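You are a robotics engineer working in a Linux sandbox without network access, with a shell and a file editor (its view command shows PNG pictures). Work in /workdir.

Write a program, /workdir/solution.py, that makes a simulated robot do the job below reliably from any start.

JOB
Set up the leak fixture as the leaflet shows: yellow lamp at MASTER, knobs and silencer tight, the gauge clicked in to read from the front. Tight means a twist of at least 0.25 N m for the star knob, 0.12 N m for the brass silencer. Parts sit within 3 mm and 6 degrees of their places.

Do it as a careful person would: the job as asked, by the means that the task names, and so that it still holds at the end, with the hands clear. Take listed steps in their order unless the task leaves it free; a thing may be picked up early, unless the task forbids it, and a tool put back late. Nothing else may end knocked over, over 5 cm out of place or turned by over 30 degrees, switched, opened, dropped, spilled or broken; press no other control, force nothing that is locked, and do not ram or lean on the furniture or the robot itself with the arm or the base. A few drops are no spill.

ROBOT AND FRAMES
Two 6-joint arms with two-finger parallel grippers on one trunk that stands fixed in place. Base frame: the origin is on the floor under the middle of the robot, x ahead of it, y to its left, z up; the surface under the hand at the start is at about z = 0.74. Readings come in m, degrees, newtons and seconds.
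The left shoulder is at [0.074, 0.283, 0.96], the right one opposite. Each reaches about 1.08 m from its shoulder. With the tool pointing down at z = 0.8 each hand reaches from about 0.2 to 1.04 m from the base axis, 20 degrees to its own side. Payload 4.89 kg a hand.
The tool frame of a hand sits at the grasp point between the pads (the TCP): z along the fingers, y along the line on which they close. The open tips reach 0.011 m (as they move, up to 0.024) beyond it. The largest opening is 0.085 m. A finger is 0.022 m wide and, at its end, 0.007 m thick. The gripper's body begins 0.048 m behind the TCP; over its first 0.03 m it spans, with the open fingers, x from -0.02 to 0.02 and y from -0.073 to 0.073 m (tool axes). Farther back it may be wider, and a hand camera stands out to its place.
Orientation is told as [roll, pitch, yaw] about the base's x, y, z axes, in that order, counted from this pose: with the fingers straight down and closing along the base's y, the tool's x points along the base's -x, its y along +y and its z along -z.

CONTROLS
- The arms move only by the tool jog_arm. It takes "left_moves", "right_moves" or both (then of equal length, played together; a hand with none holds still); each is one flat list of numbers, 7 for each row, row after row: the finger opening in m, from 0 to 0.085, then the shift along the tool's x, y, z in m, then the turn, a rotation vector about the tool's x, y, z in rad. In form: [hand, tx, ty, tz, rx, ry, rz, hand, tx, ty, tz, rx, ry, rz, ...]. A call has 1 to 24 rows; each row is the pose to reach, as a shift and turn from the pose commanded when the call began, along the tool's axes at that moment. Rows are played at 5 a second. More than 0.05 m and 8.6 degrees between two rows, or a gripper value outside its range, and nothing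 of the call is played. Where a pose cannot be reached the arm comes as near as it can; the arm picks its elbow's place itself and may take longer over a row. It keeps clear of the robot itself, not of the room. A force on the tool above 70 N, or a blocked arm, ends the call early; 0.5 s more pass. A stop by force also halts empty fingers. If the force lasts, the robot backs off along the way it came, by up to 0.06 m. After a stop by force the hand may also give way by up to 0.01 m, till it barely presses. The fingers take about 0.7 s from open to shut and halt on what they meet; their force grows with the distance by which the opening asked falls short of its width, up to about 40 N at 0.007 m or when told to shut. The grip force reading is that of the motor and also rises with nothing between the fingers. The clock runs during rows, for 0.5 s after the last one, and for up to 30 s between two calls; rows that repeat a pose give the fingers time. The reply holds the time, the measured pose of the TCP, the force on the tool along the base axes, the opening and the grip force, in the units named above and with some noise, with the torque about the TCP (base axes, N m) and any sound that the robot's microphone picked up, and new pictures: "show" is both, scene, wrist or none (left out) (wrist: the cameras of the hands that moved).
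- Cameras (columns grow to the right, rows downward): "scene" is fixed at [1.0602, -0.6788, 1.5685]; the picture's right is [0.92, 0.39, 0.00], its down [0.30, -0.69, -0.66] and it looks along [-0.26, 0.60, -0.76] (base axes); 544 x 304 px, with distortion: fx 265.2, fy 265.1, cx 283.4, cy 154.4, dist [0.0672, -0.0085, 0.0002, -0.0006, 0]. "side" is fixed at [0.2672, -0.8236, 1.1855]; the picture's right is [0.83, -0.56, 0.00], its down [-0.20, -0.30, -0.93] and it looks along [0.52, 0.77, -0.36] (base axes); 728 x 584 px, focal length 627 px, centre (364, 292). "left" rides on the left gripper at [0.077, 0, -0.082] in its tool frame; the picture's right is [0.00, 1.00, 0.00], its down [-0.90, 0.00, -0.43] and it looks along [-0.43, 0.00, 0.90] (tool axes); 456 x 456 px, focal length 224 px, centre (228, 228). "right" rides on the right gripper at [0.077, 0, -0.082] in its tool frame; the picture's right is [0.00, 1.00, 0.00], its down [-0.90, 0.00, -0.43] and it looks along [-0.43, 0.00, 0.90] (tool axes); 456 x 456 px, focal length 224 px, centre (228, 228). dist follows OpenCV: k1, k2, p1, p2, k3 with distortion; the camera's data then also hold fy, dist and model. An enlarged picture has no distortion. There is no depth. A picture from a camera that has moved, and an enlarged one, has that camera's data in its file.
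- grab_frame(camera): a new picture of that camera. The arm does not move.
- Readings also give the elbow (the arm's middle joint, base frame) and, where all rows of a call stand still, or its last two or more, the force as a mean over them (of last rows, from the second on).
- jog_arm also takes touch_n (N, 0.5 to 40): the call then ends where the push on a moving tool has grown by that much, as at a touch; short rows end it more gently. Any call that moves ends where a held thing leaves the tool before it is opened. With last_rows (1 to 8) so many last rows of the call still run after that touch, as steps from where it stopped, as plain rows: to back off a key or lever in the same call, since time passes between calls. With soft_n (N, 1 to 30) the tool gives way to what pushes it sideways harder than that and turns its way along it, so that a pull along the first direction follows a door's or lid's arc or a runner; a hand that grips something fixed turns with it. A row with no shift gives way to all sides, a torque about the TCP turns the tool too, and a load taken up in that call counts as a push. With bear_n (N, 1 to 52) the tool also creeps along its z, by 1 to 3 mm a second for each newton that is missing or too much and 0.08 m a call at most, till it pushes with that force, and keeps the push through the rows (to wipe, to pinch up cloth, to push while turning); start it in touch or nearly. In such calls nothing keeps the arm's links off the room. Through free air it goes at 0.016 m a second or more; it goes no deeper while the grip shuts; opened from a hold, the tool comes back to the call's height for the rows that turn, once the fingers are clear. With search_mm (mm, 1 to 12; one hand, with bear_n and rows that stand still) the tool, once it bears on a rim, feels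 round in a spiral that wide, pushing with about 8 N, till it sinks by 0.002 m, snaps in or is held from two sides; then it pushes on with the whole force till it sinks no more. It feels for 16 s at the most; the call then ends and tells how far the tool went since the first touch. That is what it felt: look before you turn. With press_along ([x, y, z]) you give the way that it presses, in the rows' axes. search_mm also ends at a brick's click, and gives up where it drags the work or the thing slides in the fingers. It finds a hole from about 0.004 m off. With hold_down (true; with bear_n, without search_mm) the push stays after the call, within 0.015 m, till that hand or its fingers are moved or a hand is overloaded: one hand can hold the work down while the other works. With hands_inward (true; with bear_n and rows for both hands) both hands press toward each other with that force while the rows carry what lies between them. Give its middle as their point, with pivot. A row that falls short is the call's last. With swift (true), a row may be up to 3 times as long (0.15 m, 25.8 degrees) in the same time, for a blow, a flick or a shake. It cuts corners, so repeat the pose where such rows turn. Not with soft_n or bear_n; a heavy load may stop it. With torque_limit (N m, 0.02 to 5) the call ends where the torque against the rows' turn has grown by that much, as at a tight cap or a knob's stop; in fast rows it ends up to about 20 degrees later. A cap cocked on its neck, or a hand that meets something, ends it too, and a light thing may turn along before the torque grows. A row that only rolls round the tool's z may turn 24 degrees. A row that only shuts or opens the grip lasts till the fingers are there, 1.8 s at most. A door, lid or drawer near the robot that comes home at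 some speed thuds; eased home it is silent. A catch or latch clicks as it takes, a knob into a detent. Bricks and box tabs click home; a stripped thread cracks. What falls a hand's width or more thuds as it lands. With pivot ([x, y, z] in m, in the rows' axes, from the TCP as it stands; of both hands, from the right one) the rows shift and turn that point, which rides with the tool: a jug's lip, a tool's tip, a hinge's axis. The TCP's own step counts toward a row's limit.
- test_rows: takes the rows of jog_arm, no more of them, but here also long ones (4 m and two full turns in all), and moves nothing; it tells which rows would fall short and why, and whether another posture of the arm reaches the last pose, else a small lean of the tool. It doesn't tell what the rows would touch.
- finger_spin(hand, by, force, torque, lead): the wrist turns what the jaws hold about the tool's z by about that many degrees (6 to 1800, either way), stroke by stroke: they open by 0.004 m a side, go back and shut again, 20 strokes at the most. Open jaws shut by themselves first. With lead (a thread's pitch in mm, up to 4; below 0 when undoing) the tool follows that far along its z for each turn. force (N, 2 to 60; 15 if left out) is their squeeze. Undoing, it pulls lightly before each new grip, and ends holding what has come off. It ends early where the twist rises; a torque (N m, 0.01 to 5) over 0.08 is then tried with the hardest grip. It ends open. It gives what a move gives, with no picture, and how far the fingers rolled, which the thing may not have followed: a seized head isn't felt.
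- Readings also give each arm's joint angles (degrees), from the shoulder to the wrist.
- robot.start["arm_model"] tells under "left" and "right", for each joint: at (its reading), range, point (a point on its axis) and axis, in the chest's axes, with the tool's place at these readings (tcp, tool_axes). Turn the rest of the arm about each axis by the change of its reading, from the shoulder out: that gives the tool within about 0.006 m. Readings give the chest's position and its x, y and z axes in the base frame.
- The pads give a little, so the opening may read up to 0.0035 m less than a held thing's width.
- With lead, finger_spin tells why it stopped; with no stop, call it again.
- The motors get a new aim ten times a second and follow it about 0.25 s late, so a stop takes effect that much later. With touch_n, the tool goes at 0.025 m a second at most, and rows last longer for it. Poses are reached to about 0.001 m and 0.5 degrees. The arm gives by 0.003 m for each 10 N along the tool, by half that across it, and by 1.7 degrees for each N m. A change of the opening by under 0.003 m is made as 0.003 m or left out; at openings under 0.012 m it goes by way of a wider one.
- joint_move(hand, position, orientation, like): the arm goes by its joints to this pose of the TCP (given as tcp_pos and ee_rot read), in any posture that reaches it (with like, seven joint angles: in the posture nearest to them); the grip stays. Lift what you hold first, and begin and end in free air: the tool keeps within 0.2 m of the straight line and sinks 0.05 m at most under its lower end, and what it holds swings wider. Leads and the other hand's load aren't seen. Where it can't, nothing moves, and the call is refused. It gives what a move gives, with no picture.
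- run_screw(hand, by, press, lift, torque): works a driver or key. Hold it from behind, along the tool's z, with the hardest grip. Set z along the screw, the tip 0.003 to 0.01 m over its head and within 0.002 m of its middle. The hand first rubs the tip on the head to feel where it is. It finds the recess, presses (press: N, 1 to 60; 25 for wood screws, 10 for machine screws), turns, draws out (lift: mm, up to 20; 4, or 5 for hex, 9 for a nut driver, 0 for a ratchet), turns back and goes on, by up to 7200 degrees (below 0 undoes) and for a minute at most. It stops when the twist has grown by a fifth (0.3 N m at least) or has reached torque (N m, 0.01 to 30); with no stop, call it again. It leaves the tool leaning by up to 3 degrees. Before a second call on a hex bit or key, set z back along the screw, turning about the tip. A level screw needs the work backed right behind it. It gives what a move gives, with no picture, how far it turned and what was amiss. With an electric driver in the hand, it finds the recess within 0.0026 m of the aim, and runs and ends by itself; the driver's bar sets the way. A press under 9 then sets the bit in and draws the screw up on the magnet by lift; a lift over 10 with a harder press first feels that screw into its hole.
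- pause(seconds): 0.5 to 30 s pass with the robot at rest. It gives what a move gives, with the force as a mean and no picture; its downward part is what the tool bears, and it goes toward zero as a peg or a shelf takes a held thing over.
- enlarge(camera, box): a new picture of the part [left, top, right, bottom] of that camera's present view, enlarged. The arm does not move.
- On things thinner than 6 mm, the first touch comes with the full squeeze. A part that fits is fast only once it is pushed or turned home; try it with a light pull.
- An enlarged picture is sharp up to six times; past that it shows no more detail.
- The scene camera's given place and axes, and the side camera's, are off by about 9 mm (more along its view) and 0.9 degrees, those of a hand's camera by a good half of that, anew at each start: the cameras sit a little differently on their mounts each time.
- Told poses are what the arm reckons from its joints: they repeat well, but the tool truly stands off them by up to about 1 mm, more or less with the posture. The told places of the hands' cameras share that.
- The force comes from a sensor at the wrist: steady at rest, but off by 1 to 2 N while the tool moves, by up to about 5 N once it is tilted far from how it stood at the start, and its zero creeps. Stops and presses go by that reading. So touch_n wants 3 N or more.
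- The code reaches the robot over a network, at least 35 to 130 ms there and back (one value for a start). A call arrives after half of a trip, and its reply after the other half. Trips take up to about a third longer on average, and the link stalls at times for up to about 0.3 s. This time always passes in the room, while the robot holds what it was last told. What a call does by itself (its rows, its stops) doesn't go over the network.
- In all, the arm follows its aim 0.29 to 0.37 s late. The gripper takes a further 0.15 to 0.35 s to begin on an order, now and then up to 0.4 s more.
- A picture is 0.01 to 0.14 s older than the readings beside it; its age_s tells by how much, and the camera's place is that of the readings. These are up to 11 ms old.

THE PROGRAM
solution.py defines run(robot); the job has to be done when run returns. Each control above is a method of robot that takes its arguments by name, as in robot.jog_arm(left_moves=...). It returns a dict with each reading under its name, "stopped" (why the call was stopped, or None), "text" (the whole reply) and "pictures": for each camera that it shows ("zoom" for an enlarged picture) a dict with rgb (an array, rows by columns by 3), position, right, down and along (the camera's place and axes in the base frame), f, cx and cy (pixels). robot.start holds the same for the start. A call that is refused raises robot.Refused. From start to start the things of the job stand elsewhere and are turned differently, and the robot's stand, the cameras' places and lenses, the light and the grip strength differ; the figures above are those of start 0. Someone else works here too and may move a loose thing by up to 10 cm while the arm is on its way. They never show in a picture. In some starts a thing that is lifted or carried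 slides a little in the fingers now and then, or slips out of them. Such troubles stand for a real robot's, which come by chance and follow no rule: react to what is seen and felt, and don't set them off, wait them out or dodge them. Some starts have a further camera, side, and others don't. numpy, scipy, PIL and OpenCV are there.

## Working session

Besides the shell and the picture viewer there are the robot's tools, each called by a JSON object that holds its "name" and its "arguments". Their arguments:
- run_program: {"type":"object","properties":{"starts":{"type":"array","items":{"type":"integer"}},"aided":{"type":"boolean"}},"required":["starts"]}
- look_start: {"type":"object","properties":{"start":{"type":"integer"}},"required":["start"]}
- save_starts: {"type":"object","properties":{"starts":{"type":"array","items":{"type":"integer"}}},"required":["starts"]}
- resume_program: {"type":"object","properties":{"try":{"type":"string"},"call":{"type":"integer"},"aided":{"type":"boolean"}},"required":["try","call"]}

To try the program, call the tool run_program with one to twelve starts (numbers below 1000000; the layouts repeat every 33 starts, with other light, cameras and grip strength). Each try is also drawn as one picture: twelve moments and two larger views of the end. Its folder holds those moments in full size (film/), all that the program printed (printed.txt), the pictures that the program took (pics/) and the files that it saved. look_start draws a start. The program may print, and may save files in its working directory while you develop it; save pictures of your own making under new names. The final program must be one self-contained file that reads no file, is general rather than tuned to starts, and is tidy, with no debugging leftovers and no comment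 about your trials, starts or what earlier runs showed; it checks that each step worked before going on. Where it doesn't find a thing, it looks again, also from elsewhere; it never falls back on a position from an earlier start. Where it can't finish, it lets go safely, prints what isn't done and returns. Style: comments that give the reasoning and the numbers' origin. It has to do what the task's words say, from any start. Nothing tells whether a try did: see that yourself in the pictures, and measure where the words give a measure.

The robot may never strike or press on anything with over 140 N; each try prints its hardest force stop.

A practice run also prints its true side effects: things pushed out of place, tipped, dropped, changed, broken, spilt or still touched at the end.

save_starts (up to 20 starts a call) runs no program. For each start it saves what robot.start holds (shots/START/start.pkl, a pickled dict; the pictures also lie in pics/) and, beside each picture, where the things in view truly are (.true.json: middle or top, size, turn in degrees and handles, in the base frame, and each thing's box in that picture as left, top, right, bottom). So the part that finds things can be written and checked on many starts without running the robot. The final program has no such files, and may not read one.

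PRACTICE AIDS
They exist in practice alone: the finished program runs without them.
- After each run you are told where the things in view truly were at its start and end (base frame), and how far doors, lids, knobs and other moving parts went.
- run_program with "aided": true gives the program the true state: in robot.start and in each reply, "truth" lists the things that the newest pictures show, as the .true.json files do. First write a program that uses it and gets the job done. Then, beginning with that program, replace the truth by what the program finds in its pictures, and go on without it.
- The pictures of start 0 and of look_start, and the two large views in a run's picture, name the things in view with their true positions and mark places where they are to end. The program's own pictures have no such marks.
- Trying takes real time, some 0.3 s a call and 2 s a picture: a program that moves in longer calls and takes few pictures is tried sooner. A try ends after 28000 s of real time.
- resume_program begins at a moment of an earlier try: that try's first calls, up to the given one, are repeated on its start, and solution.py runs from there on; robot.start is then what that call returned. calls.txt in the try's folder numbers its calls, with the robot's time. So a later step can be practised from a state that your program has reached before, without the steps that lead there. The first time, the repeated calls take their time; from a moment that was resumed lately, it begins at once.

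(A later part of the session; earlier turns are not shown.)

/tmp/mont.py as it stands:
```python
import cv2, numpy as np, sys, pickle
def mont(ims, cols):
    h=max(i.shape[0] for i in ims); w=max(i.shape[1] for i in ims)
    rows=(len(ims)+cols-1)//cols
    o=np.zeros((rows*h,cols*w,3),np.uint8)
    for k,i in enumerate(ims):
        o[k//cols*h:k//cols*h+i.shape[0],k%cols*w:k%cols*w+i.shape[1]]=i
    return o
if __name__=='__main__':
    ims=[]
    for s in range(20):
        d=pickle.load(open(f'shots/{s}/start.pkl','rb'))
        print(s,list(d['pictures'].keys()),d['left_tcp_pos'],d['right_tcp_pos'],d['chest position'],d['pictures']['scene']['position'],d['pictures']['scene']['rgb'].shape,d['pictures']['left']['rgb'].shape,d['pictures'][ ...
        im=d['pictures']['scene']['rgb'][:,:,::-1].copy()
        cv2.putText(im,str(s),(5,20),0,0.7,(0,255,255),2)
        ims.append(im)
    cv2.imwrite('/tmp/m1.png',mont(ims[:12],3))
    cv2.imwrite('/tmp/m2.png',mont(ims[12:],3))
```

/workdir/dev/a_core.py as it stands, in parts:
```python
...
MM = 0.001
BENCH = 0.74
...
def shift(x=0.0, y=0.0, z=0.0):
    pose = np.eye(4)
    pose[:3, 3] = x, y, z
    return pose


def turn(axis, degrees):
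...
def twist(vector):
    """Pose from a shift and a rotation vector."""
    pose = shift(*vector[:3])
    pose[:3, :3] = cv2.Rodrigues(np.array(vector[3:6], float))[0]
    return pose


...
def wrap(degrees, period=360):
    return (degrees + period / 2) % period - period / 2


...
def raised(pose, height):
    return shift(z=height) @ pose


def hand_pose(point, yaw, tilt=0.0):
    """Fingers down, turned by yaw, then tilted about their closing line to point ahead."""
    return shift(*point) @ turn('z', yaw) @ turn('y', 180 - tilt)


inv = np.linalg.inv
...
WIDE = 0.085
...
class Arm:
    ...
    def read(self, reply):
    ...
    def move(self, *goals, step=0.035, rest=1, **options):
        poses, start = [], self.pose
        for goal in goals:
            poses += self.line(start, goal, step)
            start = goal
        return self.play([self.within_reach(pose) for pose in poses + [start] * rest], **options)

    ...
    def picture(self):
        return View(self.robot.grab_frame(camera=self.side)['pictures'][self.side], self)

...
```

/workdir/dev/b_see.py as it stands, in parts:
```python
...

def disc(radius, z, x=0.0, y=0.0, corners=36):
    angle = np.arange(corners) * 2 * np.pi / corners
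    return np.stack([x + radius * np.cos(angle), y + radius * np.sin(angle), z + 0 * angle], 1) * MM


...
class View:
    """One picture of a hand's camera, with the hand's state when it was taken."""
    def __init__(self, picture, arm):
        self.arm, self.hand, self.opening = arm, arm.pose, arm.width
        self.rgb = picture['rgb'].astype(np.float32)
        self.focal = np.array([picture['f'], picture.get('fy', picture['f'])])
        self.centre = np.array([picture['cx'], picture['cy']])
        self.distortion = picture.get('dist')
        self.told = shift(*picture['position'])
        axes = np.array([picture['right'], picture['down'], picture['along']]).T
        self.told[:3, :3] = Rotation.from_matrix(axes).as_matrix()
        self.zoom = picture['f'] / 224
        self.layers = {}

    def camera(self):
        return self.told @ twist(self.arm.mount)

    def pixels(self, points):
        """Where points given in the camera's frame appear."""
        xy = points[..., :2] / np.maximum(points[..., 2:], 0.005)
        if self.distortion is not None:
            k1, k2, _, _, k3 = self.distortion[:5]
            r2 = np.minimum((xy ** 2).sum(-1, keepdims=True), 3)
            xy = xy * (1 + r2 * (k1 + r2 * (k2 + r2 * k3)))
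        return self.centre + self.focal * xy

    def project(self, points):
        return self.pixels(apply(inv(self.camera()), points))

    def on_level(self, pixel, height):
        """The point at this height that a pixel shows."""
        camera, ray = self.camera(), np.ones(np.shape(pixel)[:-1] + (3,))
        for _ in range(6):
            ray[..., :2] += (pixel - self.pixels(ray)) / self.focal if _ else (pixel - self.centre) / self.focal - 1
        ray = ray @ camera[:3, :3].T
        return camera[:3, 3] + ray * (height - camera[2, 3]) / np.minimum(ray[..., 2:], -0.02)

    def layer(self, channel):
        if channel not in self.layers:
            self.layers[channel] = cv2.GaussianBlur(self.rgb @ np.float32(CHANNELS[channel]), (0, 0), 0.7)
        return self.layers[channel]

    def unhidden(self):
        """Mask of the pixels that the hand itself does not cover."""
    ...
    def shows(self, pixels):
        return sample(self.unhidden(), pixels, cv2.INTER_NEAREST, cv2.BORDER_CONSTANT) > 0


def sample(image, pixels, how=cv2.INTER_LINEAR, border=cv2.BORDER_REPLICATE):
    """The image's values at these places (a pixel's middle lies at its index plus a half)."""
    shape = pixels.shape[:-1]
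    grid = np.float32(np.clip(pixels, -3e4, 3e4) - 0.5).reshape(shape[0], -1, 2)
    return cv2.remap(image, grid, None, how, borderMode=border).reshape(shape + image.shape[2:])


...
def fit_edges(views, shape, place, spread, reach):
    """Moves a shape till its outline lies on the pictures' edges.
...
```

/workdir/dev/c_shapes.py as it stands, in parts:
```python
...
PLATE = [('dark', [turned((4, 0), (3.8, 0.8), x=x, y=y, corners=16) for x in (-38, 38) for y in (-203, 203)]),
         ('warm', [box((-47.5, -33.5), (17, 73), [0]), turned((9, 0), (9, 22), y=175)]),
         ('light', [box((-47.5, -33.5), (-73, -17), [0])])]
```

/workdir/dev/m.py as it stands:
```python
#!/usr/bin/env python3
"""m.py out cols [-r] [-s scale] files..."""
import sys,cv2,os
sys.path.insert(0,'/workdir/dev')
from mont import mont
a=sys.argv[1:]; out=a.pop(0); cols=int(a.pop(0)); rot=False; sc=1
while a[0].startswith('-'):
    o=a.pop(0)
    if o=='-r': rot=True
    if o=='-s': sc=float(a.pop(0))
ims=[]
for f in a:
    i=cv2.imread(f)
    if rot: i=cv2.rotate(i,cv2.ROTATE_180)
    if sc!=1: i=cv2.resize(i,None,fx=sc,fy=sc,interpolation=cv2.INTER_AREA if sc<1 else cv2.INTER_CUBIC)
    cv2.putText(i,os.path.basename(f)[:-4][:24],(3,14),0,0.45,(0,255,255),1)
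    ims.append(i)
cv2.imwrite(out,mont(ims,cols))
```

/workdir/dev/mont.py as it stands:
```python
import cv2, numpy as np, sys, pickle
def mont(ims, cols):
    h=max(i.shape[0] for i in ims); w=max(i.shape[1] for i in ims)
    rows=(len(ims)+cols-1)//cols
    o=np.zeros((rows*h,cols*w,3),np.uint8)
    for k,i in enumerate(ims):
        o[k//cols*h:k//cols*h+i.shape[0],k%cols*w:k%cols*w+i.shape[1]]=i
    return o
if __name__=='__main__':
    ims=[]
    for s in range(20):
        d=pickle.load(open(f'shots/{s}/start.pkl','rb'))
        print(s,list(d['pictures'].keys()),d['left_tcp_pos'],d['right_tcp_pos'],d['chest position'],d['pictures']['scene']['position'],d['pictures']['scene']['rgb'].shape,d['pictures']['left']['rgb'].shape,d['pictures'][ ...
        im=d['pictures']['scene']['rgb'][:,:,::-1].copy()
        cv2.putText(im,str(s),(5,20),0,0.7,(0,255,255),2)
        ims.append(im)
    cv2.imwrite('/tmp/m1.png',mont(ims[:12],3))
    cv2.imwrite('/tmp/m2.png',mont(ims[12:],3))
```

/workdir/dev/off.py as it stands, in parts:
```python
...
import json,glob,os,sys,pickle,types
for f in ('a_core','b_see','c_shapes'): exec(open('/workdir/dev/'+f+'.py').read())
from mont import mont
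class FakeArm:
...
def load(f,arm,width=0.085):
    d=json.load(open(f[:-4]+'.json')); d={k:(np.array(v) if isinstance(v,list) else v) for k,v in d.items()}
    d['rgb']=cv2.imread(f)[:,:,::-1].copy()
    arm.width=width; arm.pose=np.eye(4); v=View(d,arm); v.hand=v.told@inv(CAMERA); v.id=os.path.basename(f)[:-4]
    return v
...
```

View /tmp/a.png

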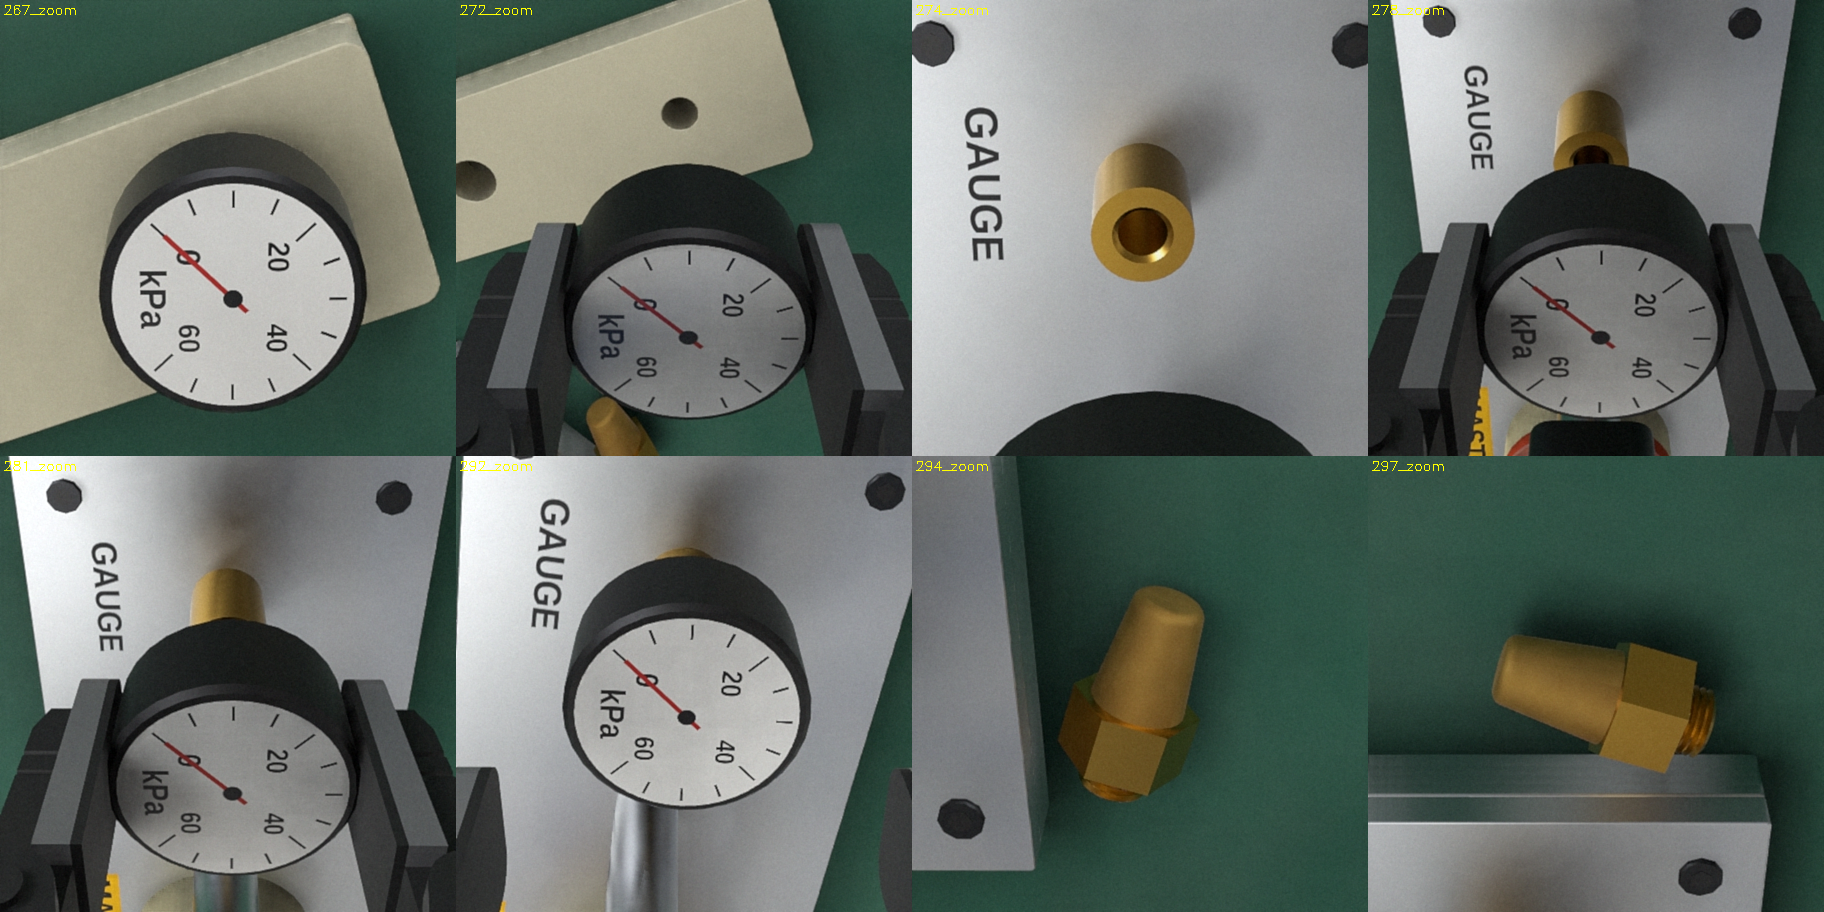

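```bash
cd /workdir; cat dev/t1.py | head -60; python3 - <<'EOF'
import json,glob,pickle
for k in range(20):
    T={}
    for f in glob.glob(f'shots/{k}/pics/*.true.json'):
        for t in json.load(open(f))['things']: T[(t['name'],tuple(t['centre']))]=t
    s=pickle.load(open(f'shots/{k}/start.pkl','rb'))
    print(k,s['left_tcp_pos'],s['right_tcp_pos'],[ (n[:9],c,t['yaw'],t['tilt']) for (n,c),t in T.items() if any(w in n for w in ('gauge','silencer','holder','leaflet'))])
print({n for n,c in T})
EOF
python3 dev/m.py /tmp/a.png 5 -r -s 0.8 $(for k in 1 2 3 4 5 6 7 8 9 10; do echo shots/$k/pics/000_left.png shots/$k/pics/000_right.png; done)
```

```text
from off import *
import time
arms={s:FakeArm(s) for s in('left','right')}
V=loadrun('../runs/005_start0',arms)
for side,ids in(('right',(2,3,5,9,10,12,13,14,16,23,30)),('left',(40,42,43,47,48,49,51,52,53,55,62,69))):
    A=arms[side]; g=shift(.893,-.053,.762)
    def place(x):
        A.mount=x[4:]; return g@twist([*x[:3],0,0,x[3]])
    t=time.time()
    x,sh=fit_edges([V[i] for i in ids],PLATE,place,[.01,.01,.001,.02]+[.005]*3+[.01]*3,.012)
    print(side,np.round(place(x)[:3,3],5),np.round(x*1000,2),sh,time.time()-t)
pickle.dump({s:arms[s].mount for s in arms},open('mount0.pkl','wb'))
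ims=[draw(V[i],[(place(x),PLATE)]) for i in (10,48)]
V=loadrun('../runs/004_start0',arms)
for n,ids,c,yaw in (('yellow lamp',(30,33),(.791,-.125,.74),0),('ring',(35,37),(.62,-.272,.752),0),('knob',(40,42),(.927,-.342,.74),-75),('nest',(50,53),(.688,.089,.74),0),('bell',(55,57),(.682,.253,.74),0),('gauge',(60,62),(.809,.294,.746),0),('bar',(43,45),(.609,-.088,.74),-157),('black lamp',(29,31),(.779,-.019,.74),0)):
    for i in ids:
        t=time.time()
        P,sh=fit_pose([V[i]],SHAPES[n],shift(*c)@turn('z',yaw),[5,5,0,0,0,20 if n in('knob','bar') else 0],.005)
        print(n,i,np.round(P[:3,3]*1000,2),round(yaw_of(P),1),round(sh,2),round(time.time()-t,2))
        ims.append(draw(V[i],[(P,SHAPES[n])]))
cv2.imwrite('/tmp/a.png',mont(ims[:16],4))
0 [0.6689, 0.3464, 1.058] [0.6788, -0.3021, 1.0498] [('pressure ', (0.809, 0.294, 0.767), -39.0, 0), ('brass sil', (0.91, 0.185, 0.751), 162.0, 90), ('fittings ', (0.8, 0.268, 0.75), -109.0, 0)]
1 [0.5708, 0.2375, 1.0714] [0.5672, -0.2209, 1.0785] [('pressure ', (0.865, 0.237, 0.767), -22.0, 0), ('brass sil', (0.863, 0.173, 0.773), -92.0, 0), ('fittings ', (0.864, 0.209, 0.75), -92.0, 0)]
2 [0.497, 0.2592, 1.1195] [0.55, -0.1067, 1.0813] [('pressure ', (0.806, 0.335, 0.767), -16.0, 0), ('brass sil', (0.811, 0.271, 0.773), -86.0, 0)]
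3 [0.6089, 0.3533, 1.0816] [0.5938, -0.1317, 1.0343] [('pressure ', (0.991, 0.43, 0.761), -48.0, 0), ('brass sil', (0.95, 0.275, 0.773), -118.0, 0)]
4 [0.5245, 0.3987, 1.0517] [0.5542, -0.0829, 1.1061] [('pressure ', (0.8, 0.425, 0.761), -1.0, 0), ('brass sil', (0.935, 0.357, 0.773), -91.0, 0)]
5 [0.5359, 0.3291, 1.043] [0.5523, -0.0966, 1.0305] [('pressure ', (1.01, 0.37, 0.767), -41.0, 0), ('brass sil', (0.987, 0.311, 0.773), -111.0, 0)]
6 [0.5093, 0.2338, 1.0912] [0.6188, -0.2149, 1.0431] [('pressure ', (0.891, 0.298, 0.767), 8.0, 0), ('brass sil', (0.921, 0.242, 0.773), -62.0, 0)]
7 [0.6342, 0.2592, 1.0879] [0.6197, -0.3046, 1.1174] [('pressure ', (0.88, 0.278, 0.767), -25.0, 0), ('brass sil', (0.875, 0.214, 0.773), -95.0, 0), ('fittings ', (0.878, 0.25, 0.75), -95.0, 0)]
8 [0.508, 0.2367, 1.1089] [0.5447, -0.1304, 1.052] [('pressure ', (0.928, 0.368, 0.761), -108.0, 0), ('brass sil', (0.886, 0.225, 0.773), -104.0, 0)]
9 [0.6875, 0.4234, 1.0302] [0.5412, -0.1429, 1.0805] [('pressure ', (1.018, 0.39, 0.761), -39.0, 0), ('brass sil', (0.921, 0.227, 0.773), -85.0, 0), ('fittings ', (0.918, 0.263, 0.75), -85.0, 0)]
10 [0.6163, 0.3723, 1.0796] [0.5464, -0.123, 1.0971] [('pressure ', (0.922, 0.389, 0.767), -27.0, 0), ('brass sil', (0.914, 0.326, 0.773), -97.0, 0), ('fittings ', (0.918, 0.362, 0.75), -97.0, 0)]
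11 [0.6642, 0.2161, 1.021] [0.5688, -0.3387, 1.1161] [('pressure ', (0.866, 0.266, 0.767), -35.0, 0), ('brass sil', (0.849, 0.204, 0.773), -105.0, 0), ('fittings ', (0.858, 0.239, 0.75), -105.0, 0)]
12 [0.4957, 0.379, 1.0564] [0.6218, -0.1766, 1.0762] [('pressure ', (0.869, 0.503, 0.761), 165.0, 0), ('brass sil', (0.896, 0.353, 0.773), -84.0, 0)]
13 [0.6152, 0.4089, 1.0507] [0.6545, -0.2325, 1.0374] [('pressure ', (1.032, 0.411, 0.761), -102.0, 0), ('brass sil', (0.873, 0.255, 0.773), -86.0, 0), ('fittings ', (0.87, 0.291, 0.75), -86.0, 0)]
14 [0.533, 0.3171, 1.0362] [0.6313, -0.1841, 1.0537] [('pressure ', (1.015, 0.446, 0.761), -29.0, 0), ('brass sil', (0.938, 0.273, 0.773), -63.0, 0)]
15 [0.5629, 0.2224, 1.1107] [0.5496, -0.225, 1.1246] [('pressure ', (0.946, 0.252, 0.767), -2.0, 0), ('brass sil', (0.911, 0.133, 0.751), 0.0, 90)]
16 [0.5329, 0.323, 1.1032] [0.5391, -0.1538, 1.0713] [('pressure ', (0.982, 0.43, 0.767), -38.0, 0), ('brass sil', (0.962, 0.369, 0.773), -108.0, 0)]
17 [0.6486, 0.4145, 1.1177] [0.6453, -0.2697, 1.0182] [('pressure ', (0.887, 0.417, 0.761), 83.0, 0), ('brass sil', (0.812, 0.258, 0.773), -97.0, 0), ('fittings ', (0.817, 0.294, 0.75), -97.0, 0)]
18 [0.5006, 0.3255, 1.0937] [0.5207, -0.2073, 1.0602] [('pressure ', (0.897, 0.341, 0.761), 73.0, 0), ('brass sil', (0.978, 0.263, 0.773), -85.0, 0)]
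19 [0.5112, 0.2303, 1.1204] [0.5312, -0.1792, 1.0306] [('pressure ', (0.919, 0.289, 0.767), -10.0, 0), ('brass sil', (0.93, 0.226, 0.773), -80.0, 0)]
{'marker lamp', 'star knob', 'seal rest', 'test bell', 'master marker lamp', 'seal ring', 'clamp bar', 'brass silencer', 'nylon nest', 'pressure gauge'}
```

View /tmp/a.png

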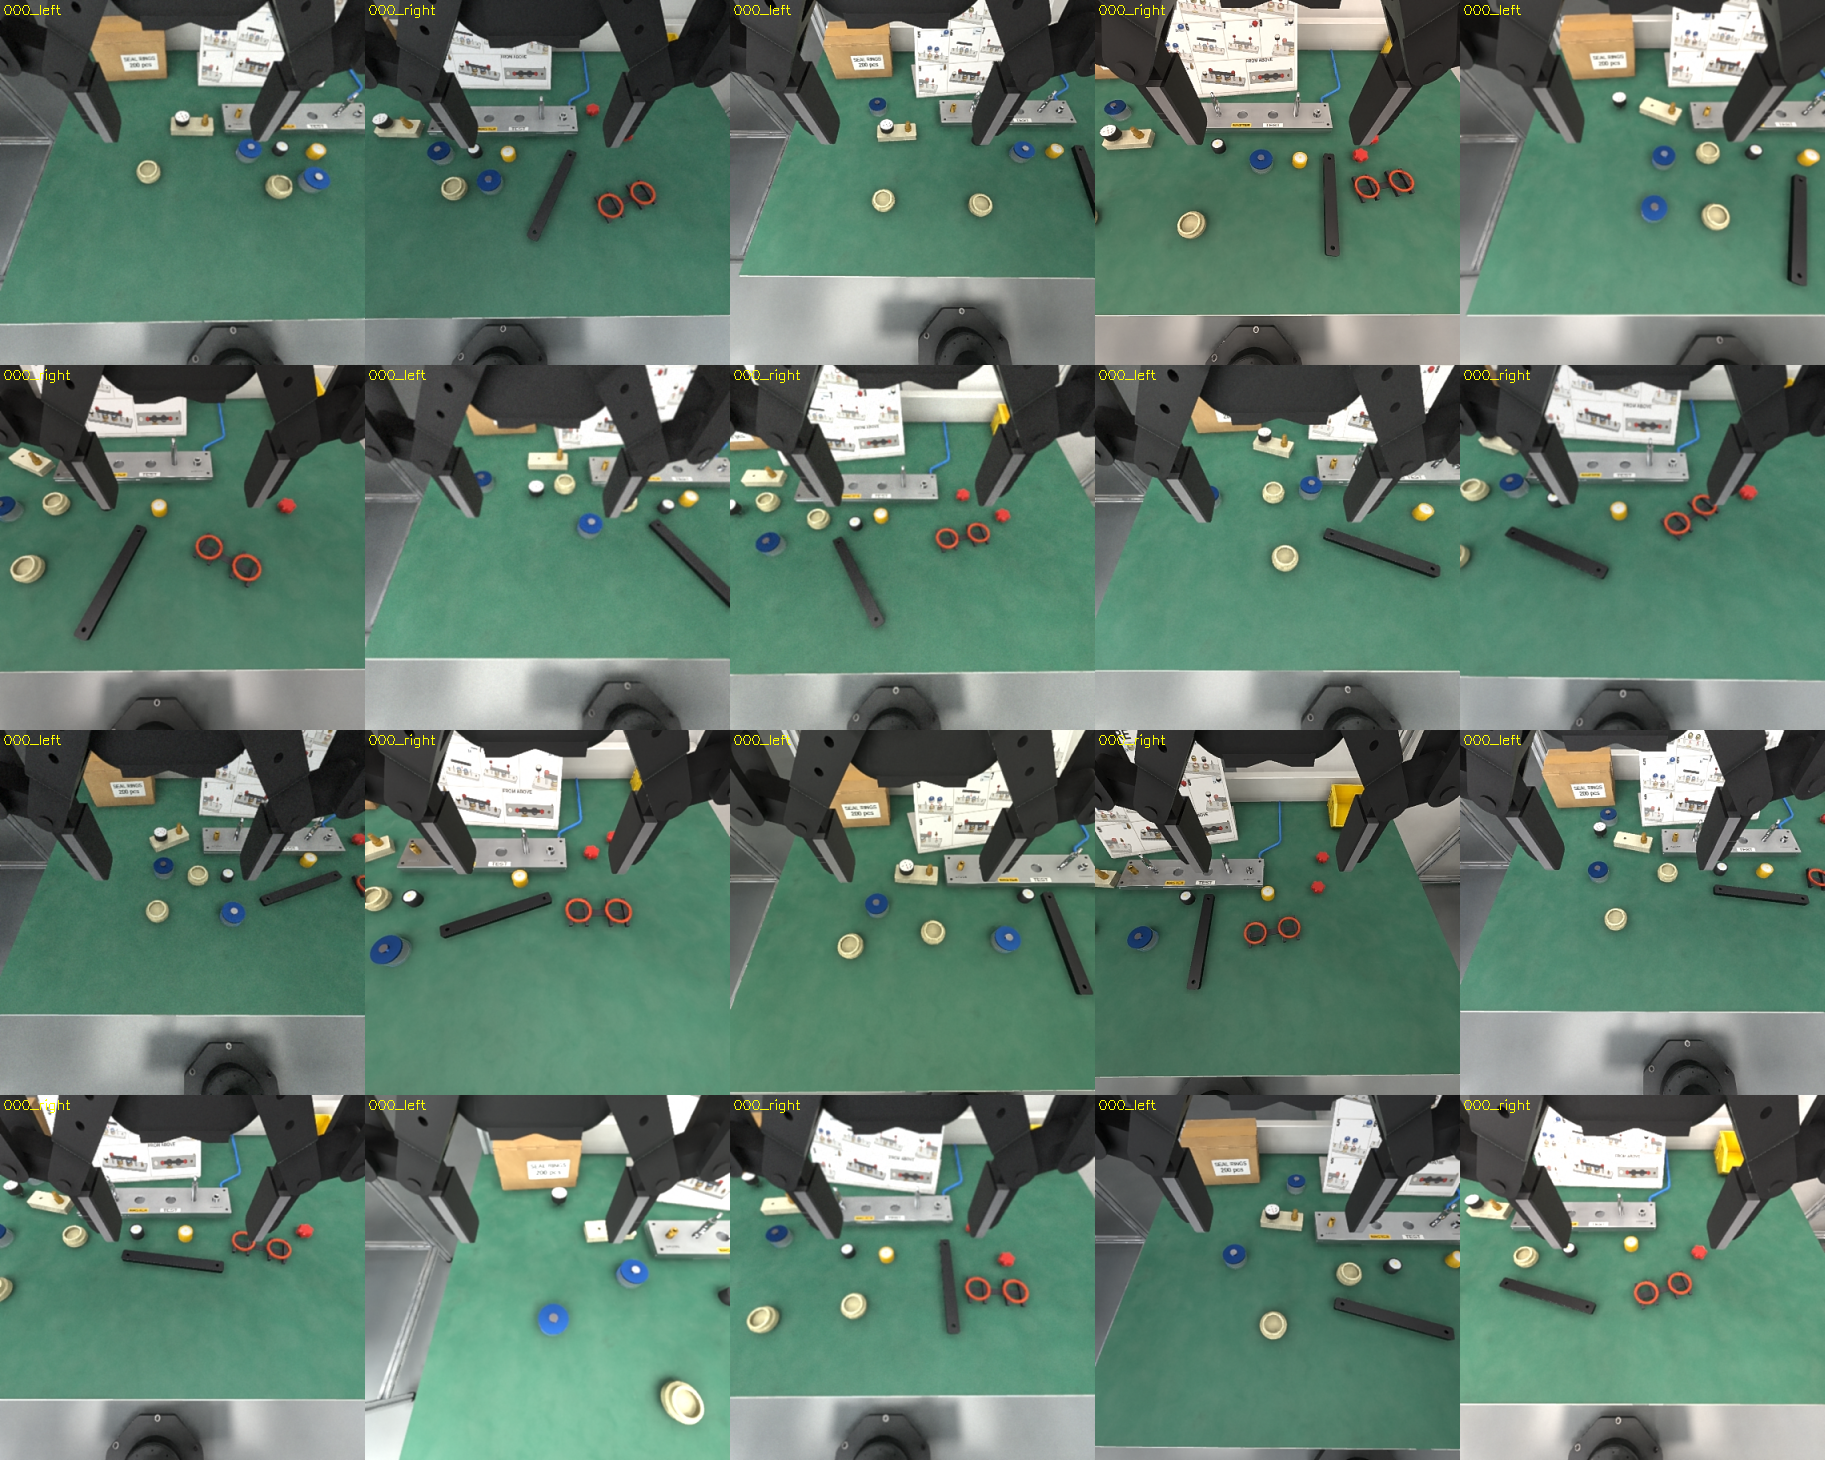

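```bash
cd /workdir/dev; cat > t2.py <<'EOF'
from off import *
import collections
S=collections.defaultdict(list)
for k in range(20):
  for side in('left','right'):
    f=f'../shots/{k}/pics/000_{side}.png'; v=load(f,FakeArm(side))
    rgb=v.rgb; r,g,b=rgb.transpose(2,0,1)
    m=(g>1.25*r)&(g>1.05*b)&(g>40)
    T=np.median(rgb[m],0); print(k,side,T,np.round(T/T[1],2),end=' | ')
    n=rgb/T*np.float32([.53,1,.8])
    hsv=cv2.cvtColor(np.float32(n),cv2.COLOR_RGB2HSV)
    S['table'].append(hsv[m][::200])
    for t in json.load(open(f[:-4]+'.true.json'))['things']:
        c=np.array(t['centre']); top=t['foot_top_z'][1]
        R={'nylon nest':[(0,.76),(8,.76),(15,.76)],'test bell':[(18,.77)],'seal ring':[(27.3,.755)],'star knob':[(5,.763)],'master marker lamp':[(16.5,.762),(7,.765)],'marker lamp':[(16.5,.762),(7,.765)],'pressure gauge':[(10,top)],'brass silencer':[(1,c[2])],'clamp bar':[(3,.754)],'fittings holder':[(5,.76)]}.get(t['name'],[])
        for i,(rad,z) in enumerate(R):
            P=disc(rad,0,corners=12)+[c[0],c[1],z]; px=v.project(P); ok=v.shows(px)
            S[t['name']+str(i if 'lamp' in t['name'] else '')].append(sample(hsv,px,cv2.INTER_NEAREST)[ok])
print()
for n,L in S.items():
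    A=np.concatenate(L); 
    if 'knob' in n or 'ring' in n: A[:,0]=wrap(A[:,0])
    print(n.ljust(22),len(A),*[np.round(np.percentile(A[:,j],[5,25,50,75,95]),2) for j in range(3)])
EOF
python3 t2.py
```

```text
0 left [ 73. 120. 101.] [0.61 1.   0.84] | 0 right [ 72. 121. 102.] [0.6  1.   0.84] | 1 left [ 74. 122. 101.] [0.61 1.   0.83] | 1 right [ 63. 107.  89.] [0.59 1.   0.83] | 2 left [ 75. 123. 100.] [0.61 1.   0.81] | 2 right [ 80. 123.  97.] [0.65 1.   0.79] | 3 left [ 87. 137. 112.] [0.64 1.   0.82] | 3 right [ 72. 116.  95.] [0.62 1.   0.82] | 4 left [ 86. 141. 115.] [0.61 1.   0.82] | 4 right [ 81. 134. 108.] [0.6  1.   0.81] | 5 left [ 85. 140. 114.] [0.61 1.   0.81] | 5 right [ 77. 129. 107.] [0.6  1.   0.83] | 6 left [ 67. 114.  92.] [0.59 1.   0.81] | 6 right [ 86. 135. 110.] [0.64 1.   0.81] | 7 left [ 79. 128. 100.] [0.62 1.   0.78] | 7 right [ 65. 105.  84.] [0.62 1.   0.8 ] | 8 left [ 78. 129. 106.] [0.6  1.   0.82] | 8 right [ 84. 138. 114.] [0.61 1.   0.83] | 9 left [111. 176. 145.] [0.63 1.   0.82] | 9 right [ 84. 140. 116.] [0.6  1.   0.83] | 10 left [ 72. 118.  98.] [0.61 1.   0.83] | 10 right [ 99. 155. 126.] [0.64 1.   0.81] | 11 left [ 86. 135. 109.] [0.64 1.   0.81] | 11 right [ 78. 123. 102.] [0.63 1.   0.83] | 12 left [ 66. 110.  90.] [0.6  1.   0.82] | 12 right [ 74. 119.  95.] [0.62 1.   0.8 ] | 13 left [ 79. 130. 104.] [0.61 1.   0.8 ] | 13 right [ 84. 141. 117.] [0.6  1.   0.83] | 14 left [ 77. 129. 105.] [0.6  1.   0.81] | 14 right [ 70. 116.  94.] [0.6  1.   0.81] | 15 left [59. 99. 82.] [0.6  1.   0.83] | 15 right [ 82. 129. 103.] [0.64 1.   0.8 ] | 16 left [ 87. 141. 114.] [0.62 1.   0.81] | 16 right [ 65. 111.  90.] [0.59 1.   0.81] | 17 left [ 89. 140. 118.] [0.64 1.   0.84] | 17 right [ 78. 130. 108.] [0.6  1.   0.83] | 18 left [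 71. 124. 107.] [0.57 1.   0.86] | 18 right [ 78. 129. 106.] [0.6  1.   0.82] | 19 left [ 62. 105.  88.] [0.59 1.   0.84] | 19 right [ 68. 112.  92.] [0.61 1.   0.82] | 
table                  21942 [152.29 153.69 154.46 155.21 156.41] [0.43 0.45 0.47 0.48 0.51] [0.78 0.94 1.   1.05 1.11]
nylon nest             2178 [75.68 78.92 81.24 84.03 92.47] [0.2  0.24 0.25 0.26 0.29] [1.17 1.42 1.51 1.6  1.81]
seal ring              481 [ 12.72  15.17  16.86  23.12 147.97] [0.21 0.49 0.59 0.65 0.7 ] [0.5  0.74 1.08 1.41 1.56]
master marker lamp0    394 [ 52.61  54.96  64.72  94.52 153.01] [0.12 0.29 0.45 0.68 0.9 ] [0.75 1.27 1.52 1.68 1.9 ]
master marker lamp1    395 [ 54.97  93.29 137.67 158.89 169.76] [0.11 0.13 0.14 0.18 0.64] [1.36 1.71 1.81 1.91 1.99]
test bell              620 [199.19 213.5  214.39 215.1  216.2 ] [0.27 0.76 0.79 0.8  0.82] [0.69 0.83 0.94 1.08 1.29]
marker lamp0           320 [149.97 155.18 160.53 169.03 178.58] [0.14 0.16 0.2  0.34 0.46] [0.28 0.41 0.63 1.14 1.9 ]
marker lamp1           305 [ 90.54 152.13 164.82 168.89 173.6 ] [0.12 0.14 0.15 0.17 0.24] [0.47 1.78 1.84 1.89 2.  ]
clamp bar0             408 [156.4  165.37 170.07 175.02 187.63] [0.1  0.12 0.14 0.15 0.32] [0.32 0.38 0.43 0.45 0.63]
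star knob              373 [2.49 3.12 3.53 4.01 7.09] [0.59 0.67 0.69 0.7  0.72] [0.97 1.51 1.54 1.58 1.66]
pressure gauge         289 [137.54 157.24 163.1  169.9  176.59] [0.09 0.12 0.13 0.16 0.18] [0.51 1.65 1.86 1.98 2.14]
brass silencer         324 [44.78 47.48 48.98 50.43 52.01] [0.5  0.58 0.61 0.65 0.76] [0.82 0.96 1.06 1.12 1.23]
fittings holder        117 [ 84.96  90.59  95.48 101.76 125.45] [0.16 0.17 0.18 0.18 0.2 ] [1.44 1.54 1.64 1.78 1.84]
```

```bash
cd /workdir/dev; python3 - <<'EOF'
s=open('b_see.py').read()
s=s.replace("""        self.distortion = picture.get('dist')
""","")
s=s.replace("""        if self.distortion is not None:
            k1, k2, _, _, k3 = self.distortion[:5]
            r2 = np.minimum((xy ** 2).sum(-1, keepdims=True), 3)
            xy = xy * (1 + r2 * (k1 + r2 * (k2 + r2 * k3)))
""","")
a=s.index("    def on_level"); b=s.index("    def layer")
s=s[:a]+'''    def from_above(self, image, height, area):
        """The image redrawn on the cells of the bench map, as if all it shows lay at this height."""
        to_camera = inv(self.camera()) @ shift(*cell_place(area[0].start, area[1].start), height)
        lens = np.array([[self.focal[0], 0, self.centre[0] - 0.5], [0, self.focal[1], self.centre[1] - 0.5], [0, 0, 1]])
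        warp = lens @ (to_camera[:3, [1, 0, 3]] * [CELL, CELL, 1])
        rows, columns = (np.arange(part.stop - part.start) for part in area)
        ahead = warp[2, 0] * columns + warp[2, 1] * rows[:, None] + warp[2, 2] > 0.02
        flat = cv2.warpPerspective(image, warp, ahead.shape[::-1], flags=cv2.INTER_LINEAR | cv2.WARP_INVERSE_MAP)
        return flat * ahead

    def colour(self, name):
        """Mask of the unhidden pixels of one colour; the green bench sets white balance and exposure."""
        if 'colours' not in self.layers:
            red, green, blue = self.rgb.transpose(2, 0, 1)
            bench = (green > 1.25 * red) & (green > 1.05 * blue) & (green > 40)
            gain = BENCH_COLOUR / (np.median(self.rgb[bench], 0) if bench.mean() > 0.02 else 125 * BENCH_COLOUR)
            hue, depth, light = cv2.cvtColor(np.float32(self.rgb * gain), cv2.COLOR_RGB2HSV).transpose(2, 0, 1)
            bench = (abs(hue - 152) < 30) & (depth > 0.22) & (light > 0.2)
            self.layers['colours'] = {
                'any': light >= 0, 'bench': bench,
                'blue': (abs(hue - 220) < 25) & (depth > 0.45),
                'red': (abs(wrap(hue - 3)) < 22) & (depth > 0.35),
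                'gold': (abs(hue - 46) < 19) & (depth > 0.42) & (light > 0.3),
                'pale': ~bench & (depth < 0.42) & (light > 0.95),
                'black': ~bench & ((depth < 0.3) & (light < 0.95) | (light < 0.3))}
        return np.float32(self.layers['colours'][name]) * self.unhidden()

'''+s[b:]
s=s.replace('''def disc(radius''','''BENCH_COLOUR = np.array([0.61, 1, 0.82])

# The bench map: square cells over all that the hands can reach.
CELL, MAP_CORNER, MAP_SIZE = 2 * MM, np.array([0.38, -0.72]), (430, 720)
WHOLE_MAP = np.s_[0:MAP_SIZE[0], 0:MAP_SIZE[1]]


def cell_place(row, column):
    return MAP_CORNER + CELL * np.array([row, column])


def cells(points):
    index = np.rint((np.asarray(points)[..., :2] - MAP_CORNER) / CELL).astype(int)
    return tuple(np.clip(index[..., k], 0, MAP_SIZE[k] - 1) for k in (0, 1))


def disc(radius''',1)
open('b_see.py','w').write(s)
EOF
cat > d_find.py <<'EOF'

# ---------------------------------------------------------------- finding things by their colours

def band(inner, outer):
    return lambda x, y: (np.hypot(x, y) >= inner) & (np.hypot(x, y) <= outer)


def frame(length, width, inner=None):
    """A rectangle, or only the rim that lies more than `inner` outside of it (10 mm wide)."""
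    def inside(x, y, grow):
        return (abs(x) <= length / 2 + grow) & (abs(y) <= width / 2 + grow)
    return lambda x, y: inside(x, y, 0) if inner is None else inside(x, y, inner + 10) & ~inside(x, y, inner)


# What each thing looks like from above: (colour, height over the bench in mm, zone, share of the zone
# that has this colour). A share below 0 stands for the part of the zone that has any other colour.
LOOKS = {
    'plate': [('bench', 22, frame(96, 426), -0.95), ('pale', 22, frame(96, 426), 0.6),
              ('bench', 10, frame(100, 430, 10), 0.8)],
    'holder': [('bench', 20, frame(116, 46), -0.95), ('pale', 20, frame(116, 46), 0.6),
               ('bench', 10, frame(120, 50, 5), 0.7)],
    'bar': [('black', 12, frame(250, 22), 0.9), ('black', 7, frame(256, 28, 5), -0.9)],
    'bell': [('blue', 29, band(11, 26), 0.9), ('blue', 29, band(33, 39), -0.9)],
    'nest': [('pale', 22, band(0, 26), 0.9), ('pale', 18, band(35, 41), -0.85)],
    'ring': [('red', 14, band(25, 29.5), 0.7), ('red', 14, band(0, 18), -0.95)],
    'knob': [('red', 21, band(0, 15), 0.95), ('red', 21, band(25, 31), -0.9)],
    'yellow lamp': [('gold', 20, band(14, 19), 0.7), ('pale', 25, band(4, 11), 0.7), ('gold', 15, band(27, 33), -0.9)],
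    'black lamp': [('black', 22, band(15, 19), 0.6), ('pale', 25, band(4, 11), 0.7), ('black', 15, band(27, 33), -0.8)],
    'gauge': [('pale', 45, band(0, 17), 0.85), ('black', 45, band(20, 26), 0.3), ('pale', 45, band(20, 24), -0.6)],
    'silencer': [('gold', 24, band(0, 8), 0.7), ('gold', 24, band(24, 30), -0.9)],
}
YAWS = {'plate': range(-12, 13, 2), 'holder': range(0, 180, 10), 'bar': range(0, 180, 4)}


def likeness(views, name, area):
    """How well the thing's looks fit at each cell of the area (0 to about 1), and at which yaw."""
    layers = [[sum(view.from_above(view.colour(which), BENCH + height * MM, area) for view in views)
               for which in (colour, 'any')] for colour, height, _, _ in LOOKS[name]]
    reach = {'plate': 120, 'bar': 74, 'holder': 42}.get(name, 21)
    x, y = np.mgrid[-reach:reach + 1, -reach:reach + 1] * CELL / MM
    scores, yaws = [], YAWS.get(name, [0])
    for yaw in yaws:
        cos, sin = np.cos(np.radians(yaw)), np.sin(np.radians(yaw))
        score = 1
        for (_, _, zone, share), (coloured, seen) in zip(LOOKS[name], layers):
            kernel = np.float32(zone(x * cos + y * sin, y * cos - x * sin))
            hits = (coloured if share > 0 else seen - coloured) / np.maximum(seen, 0.5)
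            hits, seen = (cv2.filter2D(image, -1, kernel / kernel.sum(), borderType=cv2.BORDER_CONSTANT)
                          for image in (hits, np.minimum(seen, 1)))
            ratio = hits / np.maximum(seen, 0.7) / abs(share)
            score = score * np.minimum(ratio, 0.8 + 0.2 * ratio)
        scores.append(score)
    return np.max(scores, 0), np.array(yaws)[np.argmax(scores, 0)]
EOF
sed -i "s/('a_core','b_see','c_shapes')/('a_core','b_see','c_shapes','d_find')/" off.py
cat > t3.py <<'EOF'
from off import *
import time
for k in range(20):
    V=[load(f'../shots/{k}/pics/000_{side}.png',FakeArm(side)) for side in('left','right')]
    t=time.time(); s,y=likeness(V,'plate',WHOLE_MAP); i=np.unravel_index(s.argmax(),s.shape); print(k,cell_place(*i),y[i],s[i].round(2),round(time.time()-t,2))
EOF
python3 t3.py
```

```text
0 [ 0.9   -0.052] 0 1.09 0.8
1 [ 0.896 -0.094] 0 1.14 0.68
2 [ 0.896 -0.058] 0 1.13 0.68
3 [ 0.954 -0.004] 0 1.1 0.67
4 [0.898 0.058] 0 1.1 0.66
5 [1.06  0.012] -2 1.09 0.67
6 [ 0.896 -0.046] 0 1.09 0.67
7 [ 0.894 -0.05 ] 0 1.11 0.7
8 [ 0.904 -0.052] 0 1.11 0.68
9 [ 0.892 -0.048] 0 1.14 0.67
10 [0.894 0.052] 0 1.11 0.68
11 [ 0.898 -0.092] 0 1.13 0.67
12 [0.902 0.058] 0 1.11 0.66
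13 [0.956 0.008] 0 1.03 0.67
14 [0.898 0.002] 0 1.13 0.67
15 [ 0.89  -0.106] -2 1.12 0.69
16 [0.904 0.052] 0 1.03 0.7
17 [ 0.892 -0.036] 0 1.11 0.71
18 [ 0.902 -0.052] 0 1.1 0.67
19 [ 0.92  -0.044] 4 1.05 0.75
```

```bash
cd /workdir/dev; python3 - <<'EOF'
s=open('d_find.py').read()
s=s.replace("""              ('bench', 10, frame(100, 430, 10), 0.8)],""","""              ('bench', 10, frame(100, 430, 10), 0.8), ('gold', 22, lambda x, y: frame(22, 56)(x + 40, y - 45), 0.3)],""")
open('d_find.py','w').write(s)
EOF
sed -i 's/c_shapes.py x_common/c_shapes.py d_find.py x_common/' mk
cat > x5.py <<'EOF'
def run(robot):
    A=[Arm(robot,'left',(0.06,0.42,0.96)),Arm(robot,'right',(0.06,-0.42,0.96))]
    V={a:[View(robot.start['pictures'][a.side],a)] for a in A}
    for a in A:
        a.grip=WIDE; a.move(hand_pose((0.60,0.45*a.sign,1.06),0),rest=2); V[a].append(a.picture())
    for a in A:
        for x,y,z,yaw in ((.64,.12,1.05,0),(.82,.14,1.02,0),(.90,.42,1.02,0)):
            a.move(hand_pose((x,y*a.sign,z),yaw*a.sign),rest=2,step=.045); V[a].append(a.picture())
        views=V[A[0]]+V[A[1]]
        if a is A[0]:
            s,y=likeness(views,'plate',WHOLE_MAP); i=np.unravel_index(s.argmax(),s.shape)
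            g=shift(*cell_place(*i),.762)@turn('z',y[i]); print('plate',g[:3,3],y[i],s[i])
        near=[]
        for x,y,z,yaw,tilt in ((-10,190,170,-95,0),(0,140,110,-20,15),(-10,60,130,85,0),(0,40,100,-10,20)):
            a.move(g@hand_pose(np.array([x,y*a.sign,z])*MM,yaw*a.sign,tilt),rest=2,step=.045); near.append(a.picture())
        def place(x):
            a.mount=x[4:]; return g@twist([*x[:3],0,0,x[3]])
        x,sh=fit_edges(V[a]+near,PLATE,place,[.01,.01,.001,.02]+[.005]*3+[.01]*3,.012)
        print(a.side,np.round(place(x)[:3,3],5),np.round(x*1000,2),sh)
        a.move(raised(a.pose,.05),hand_pose((0.6,0.45*a.sign,1.0),0),step=.045)
EOF
./mk x5.py
```

```text
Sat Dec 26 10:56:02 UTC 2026
```

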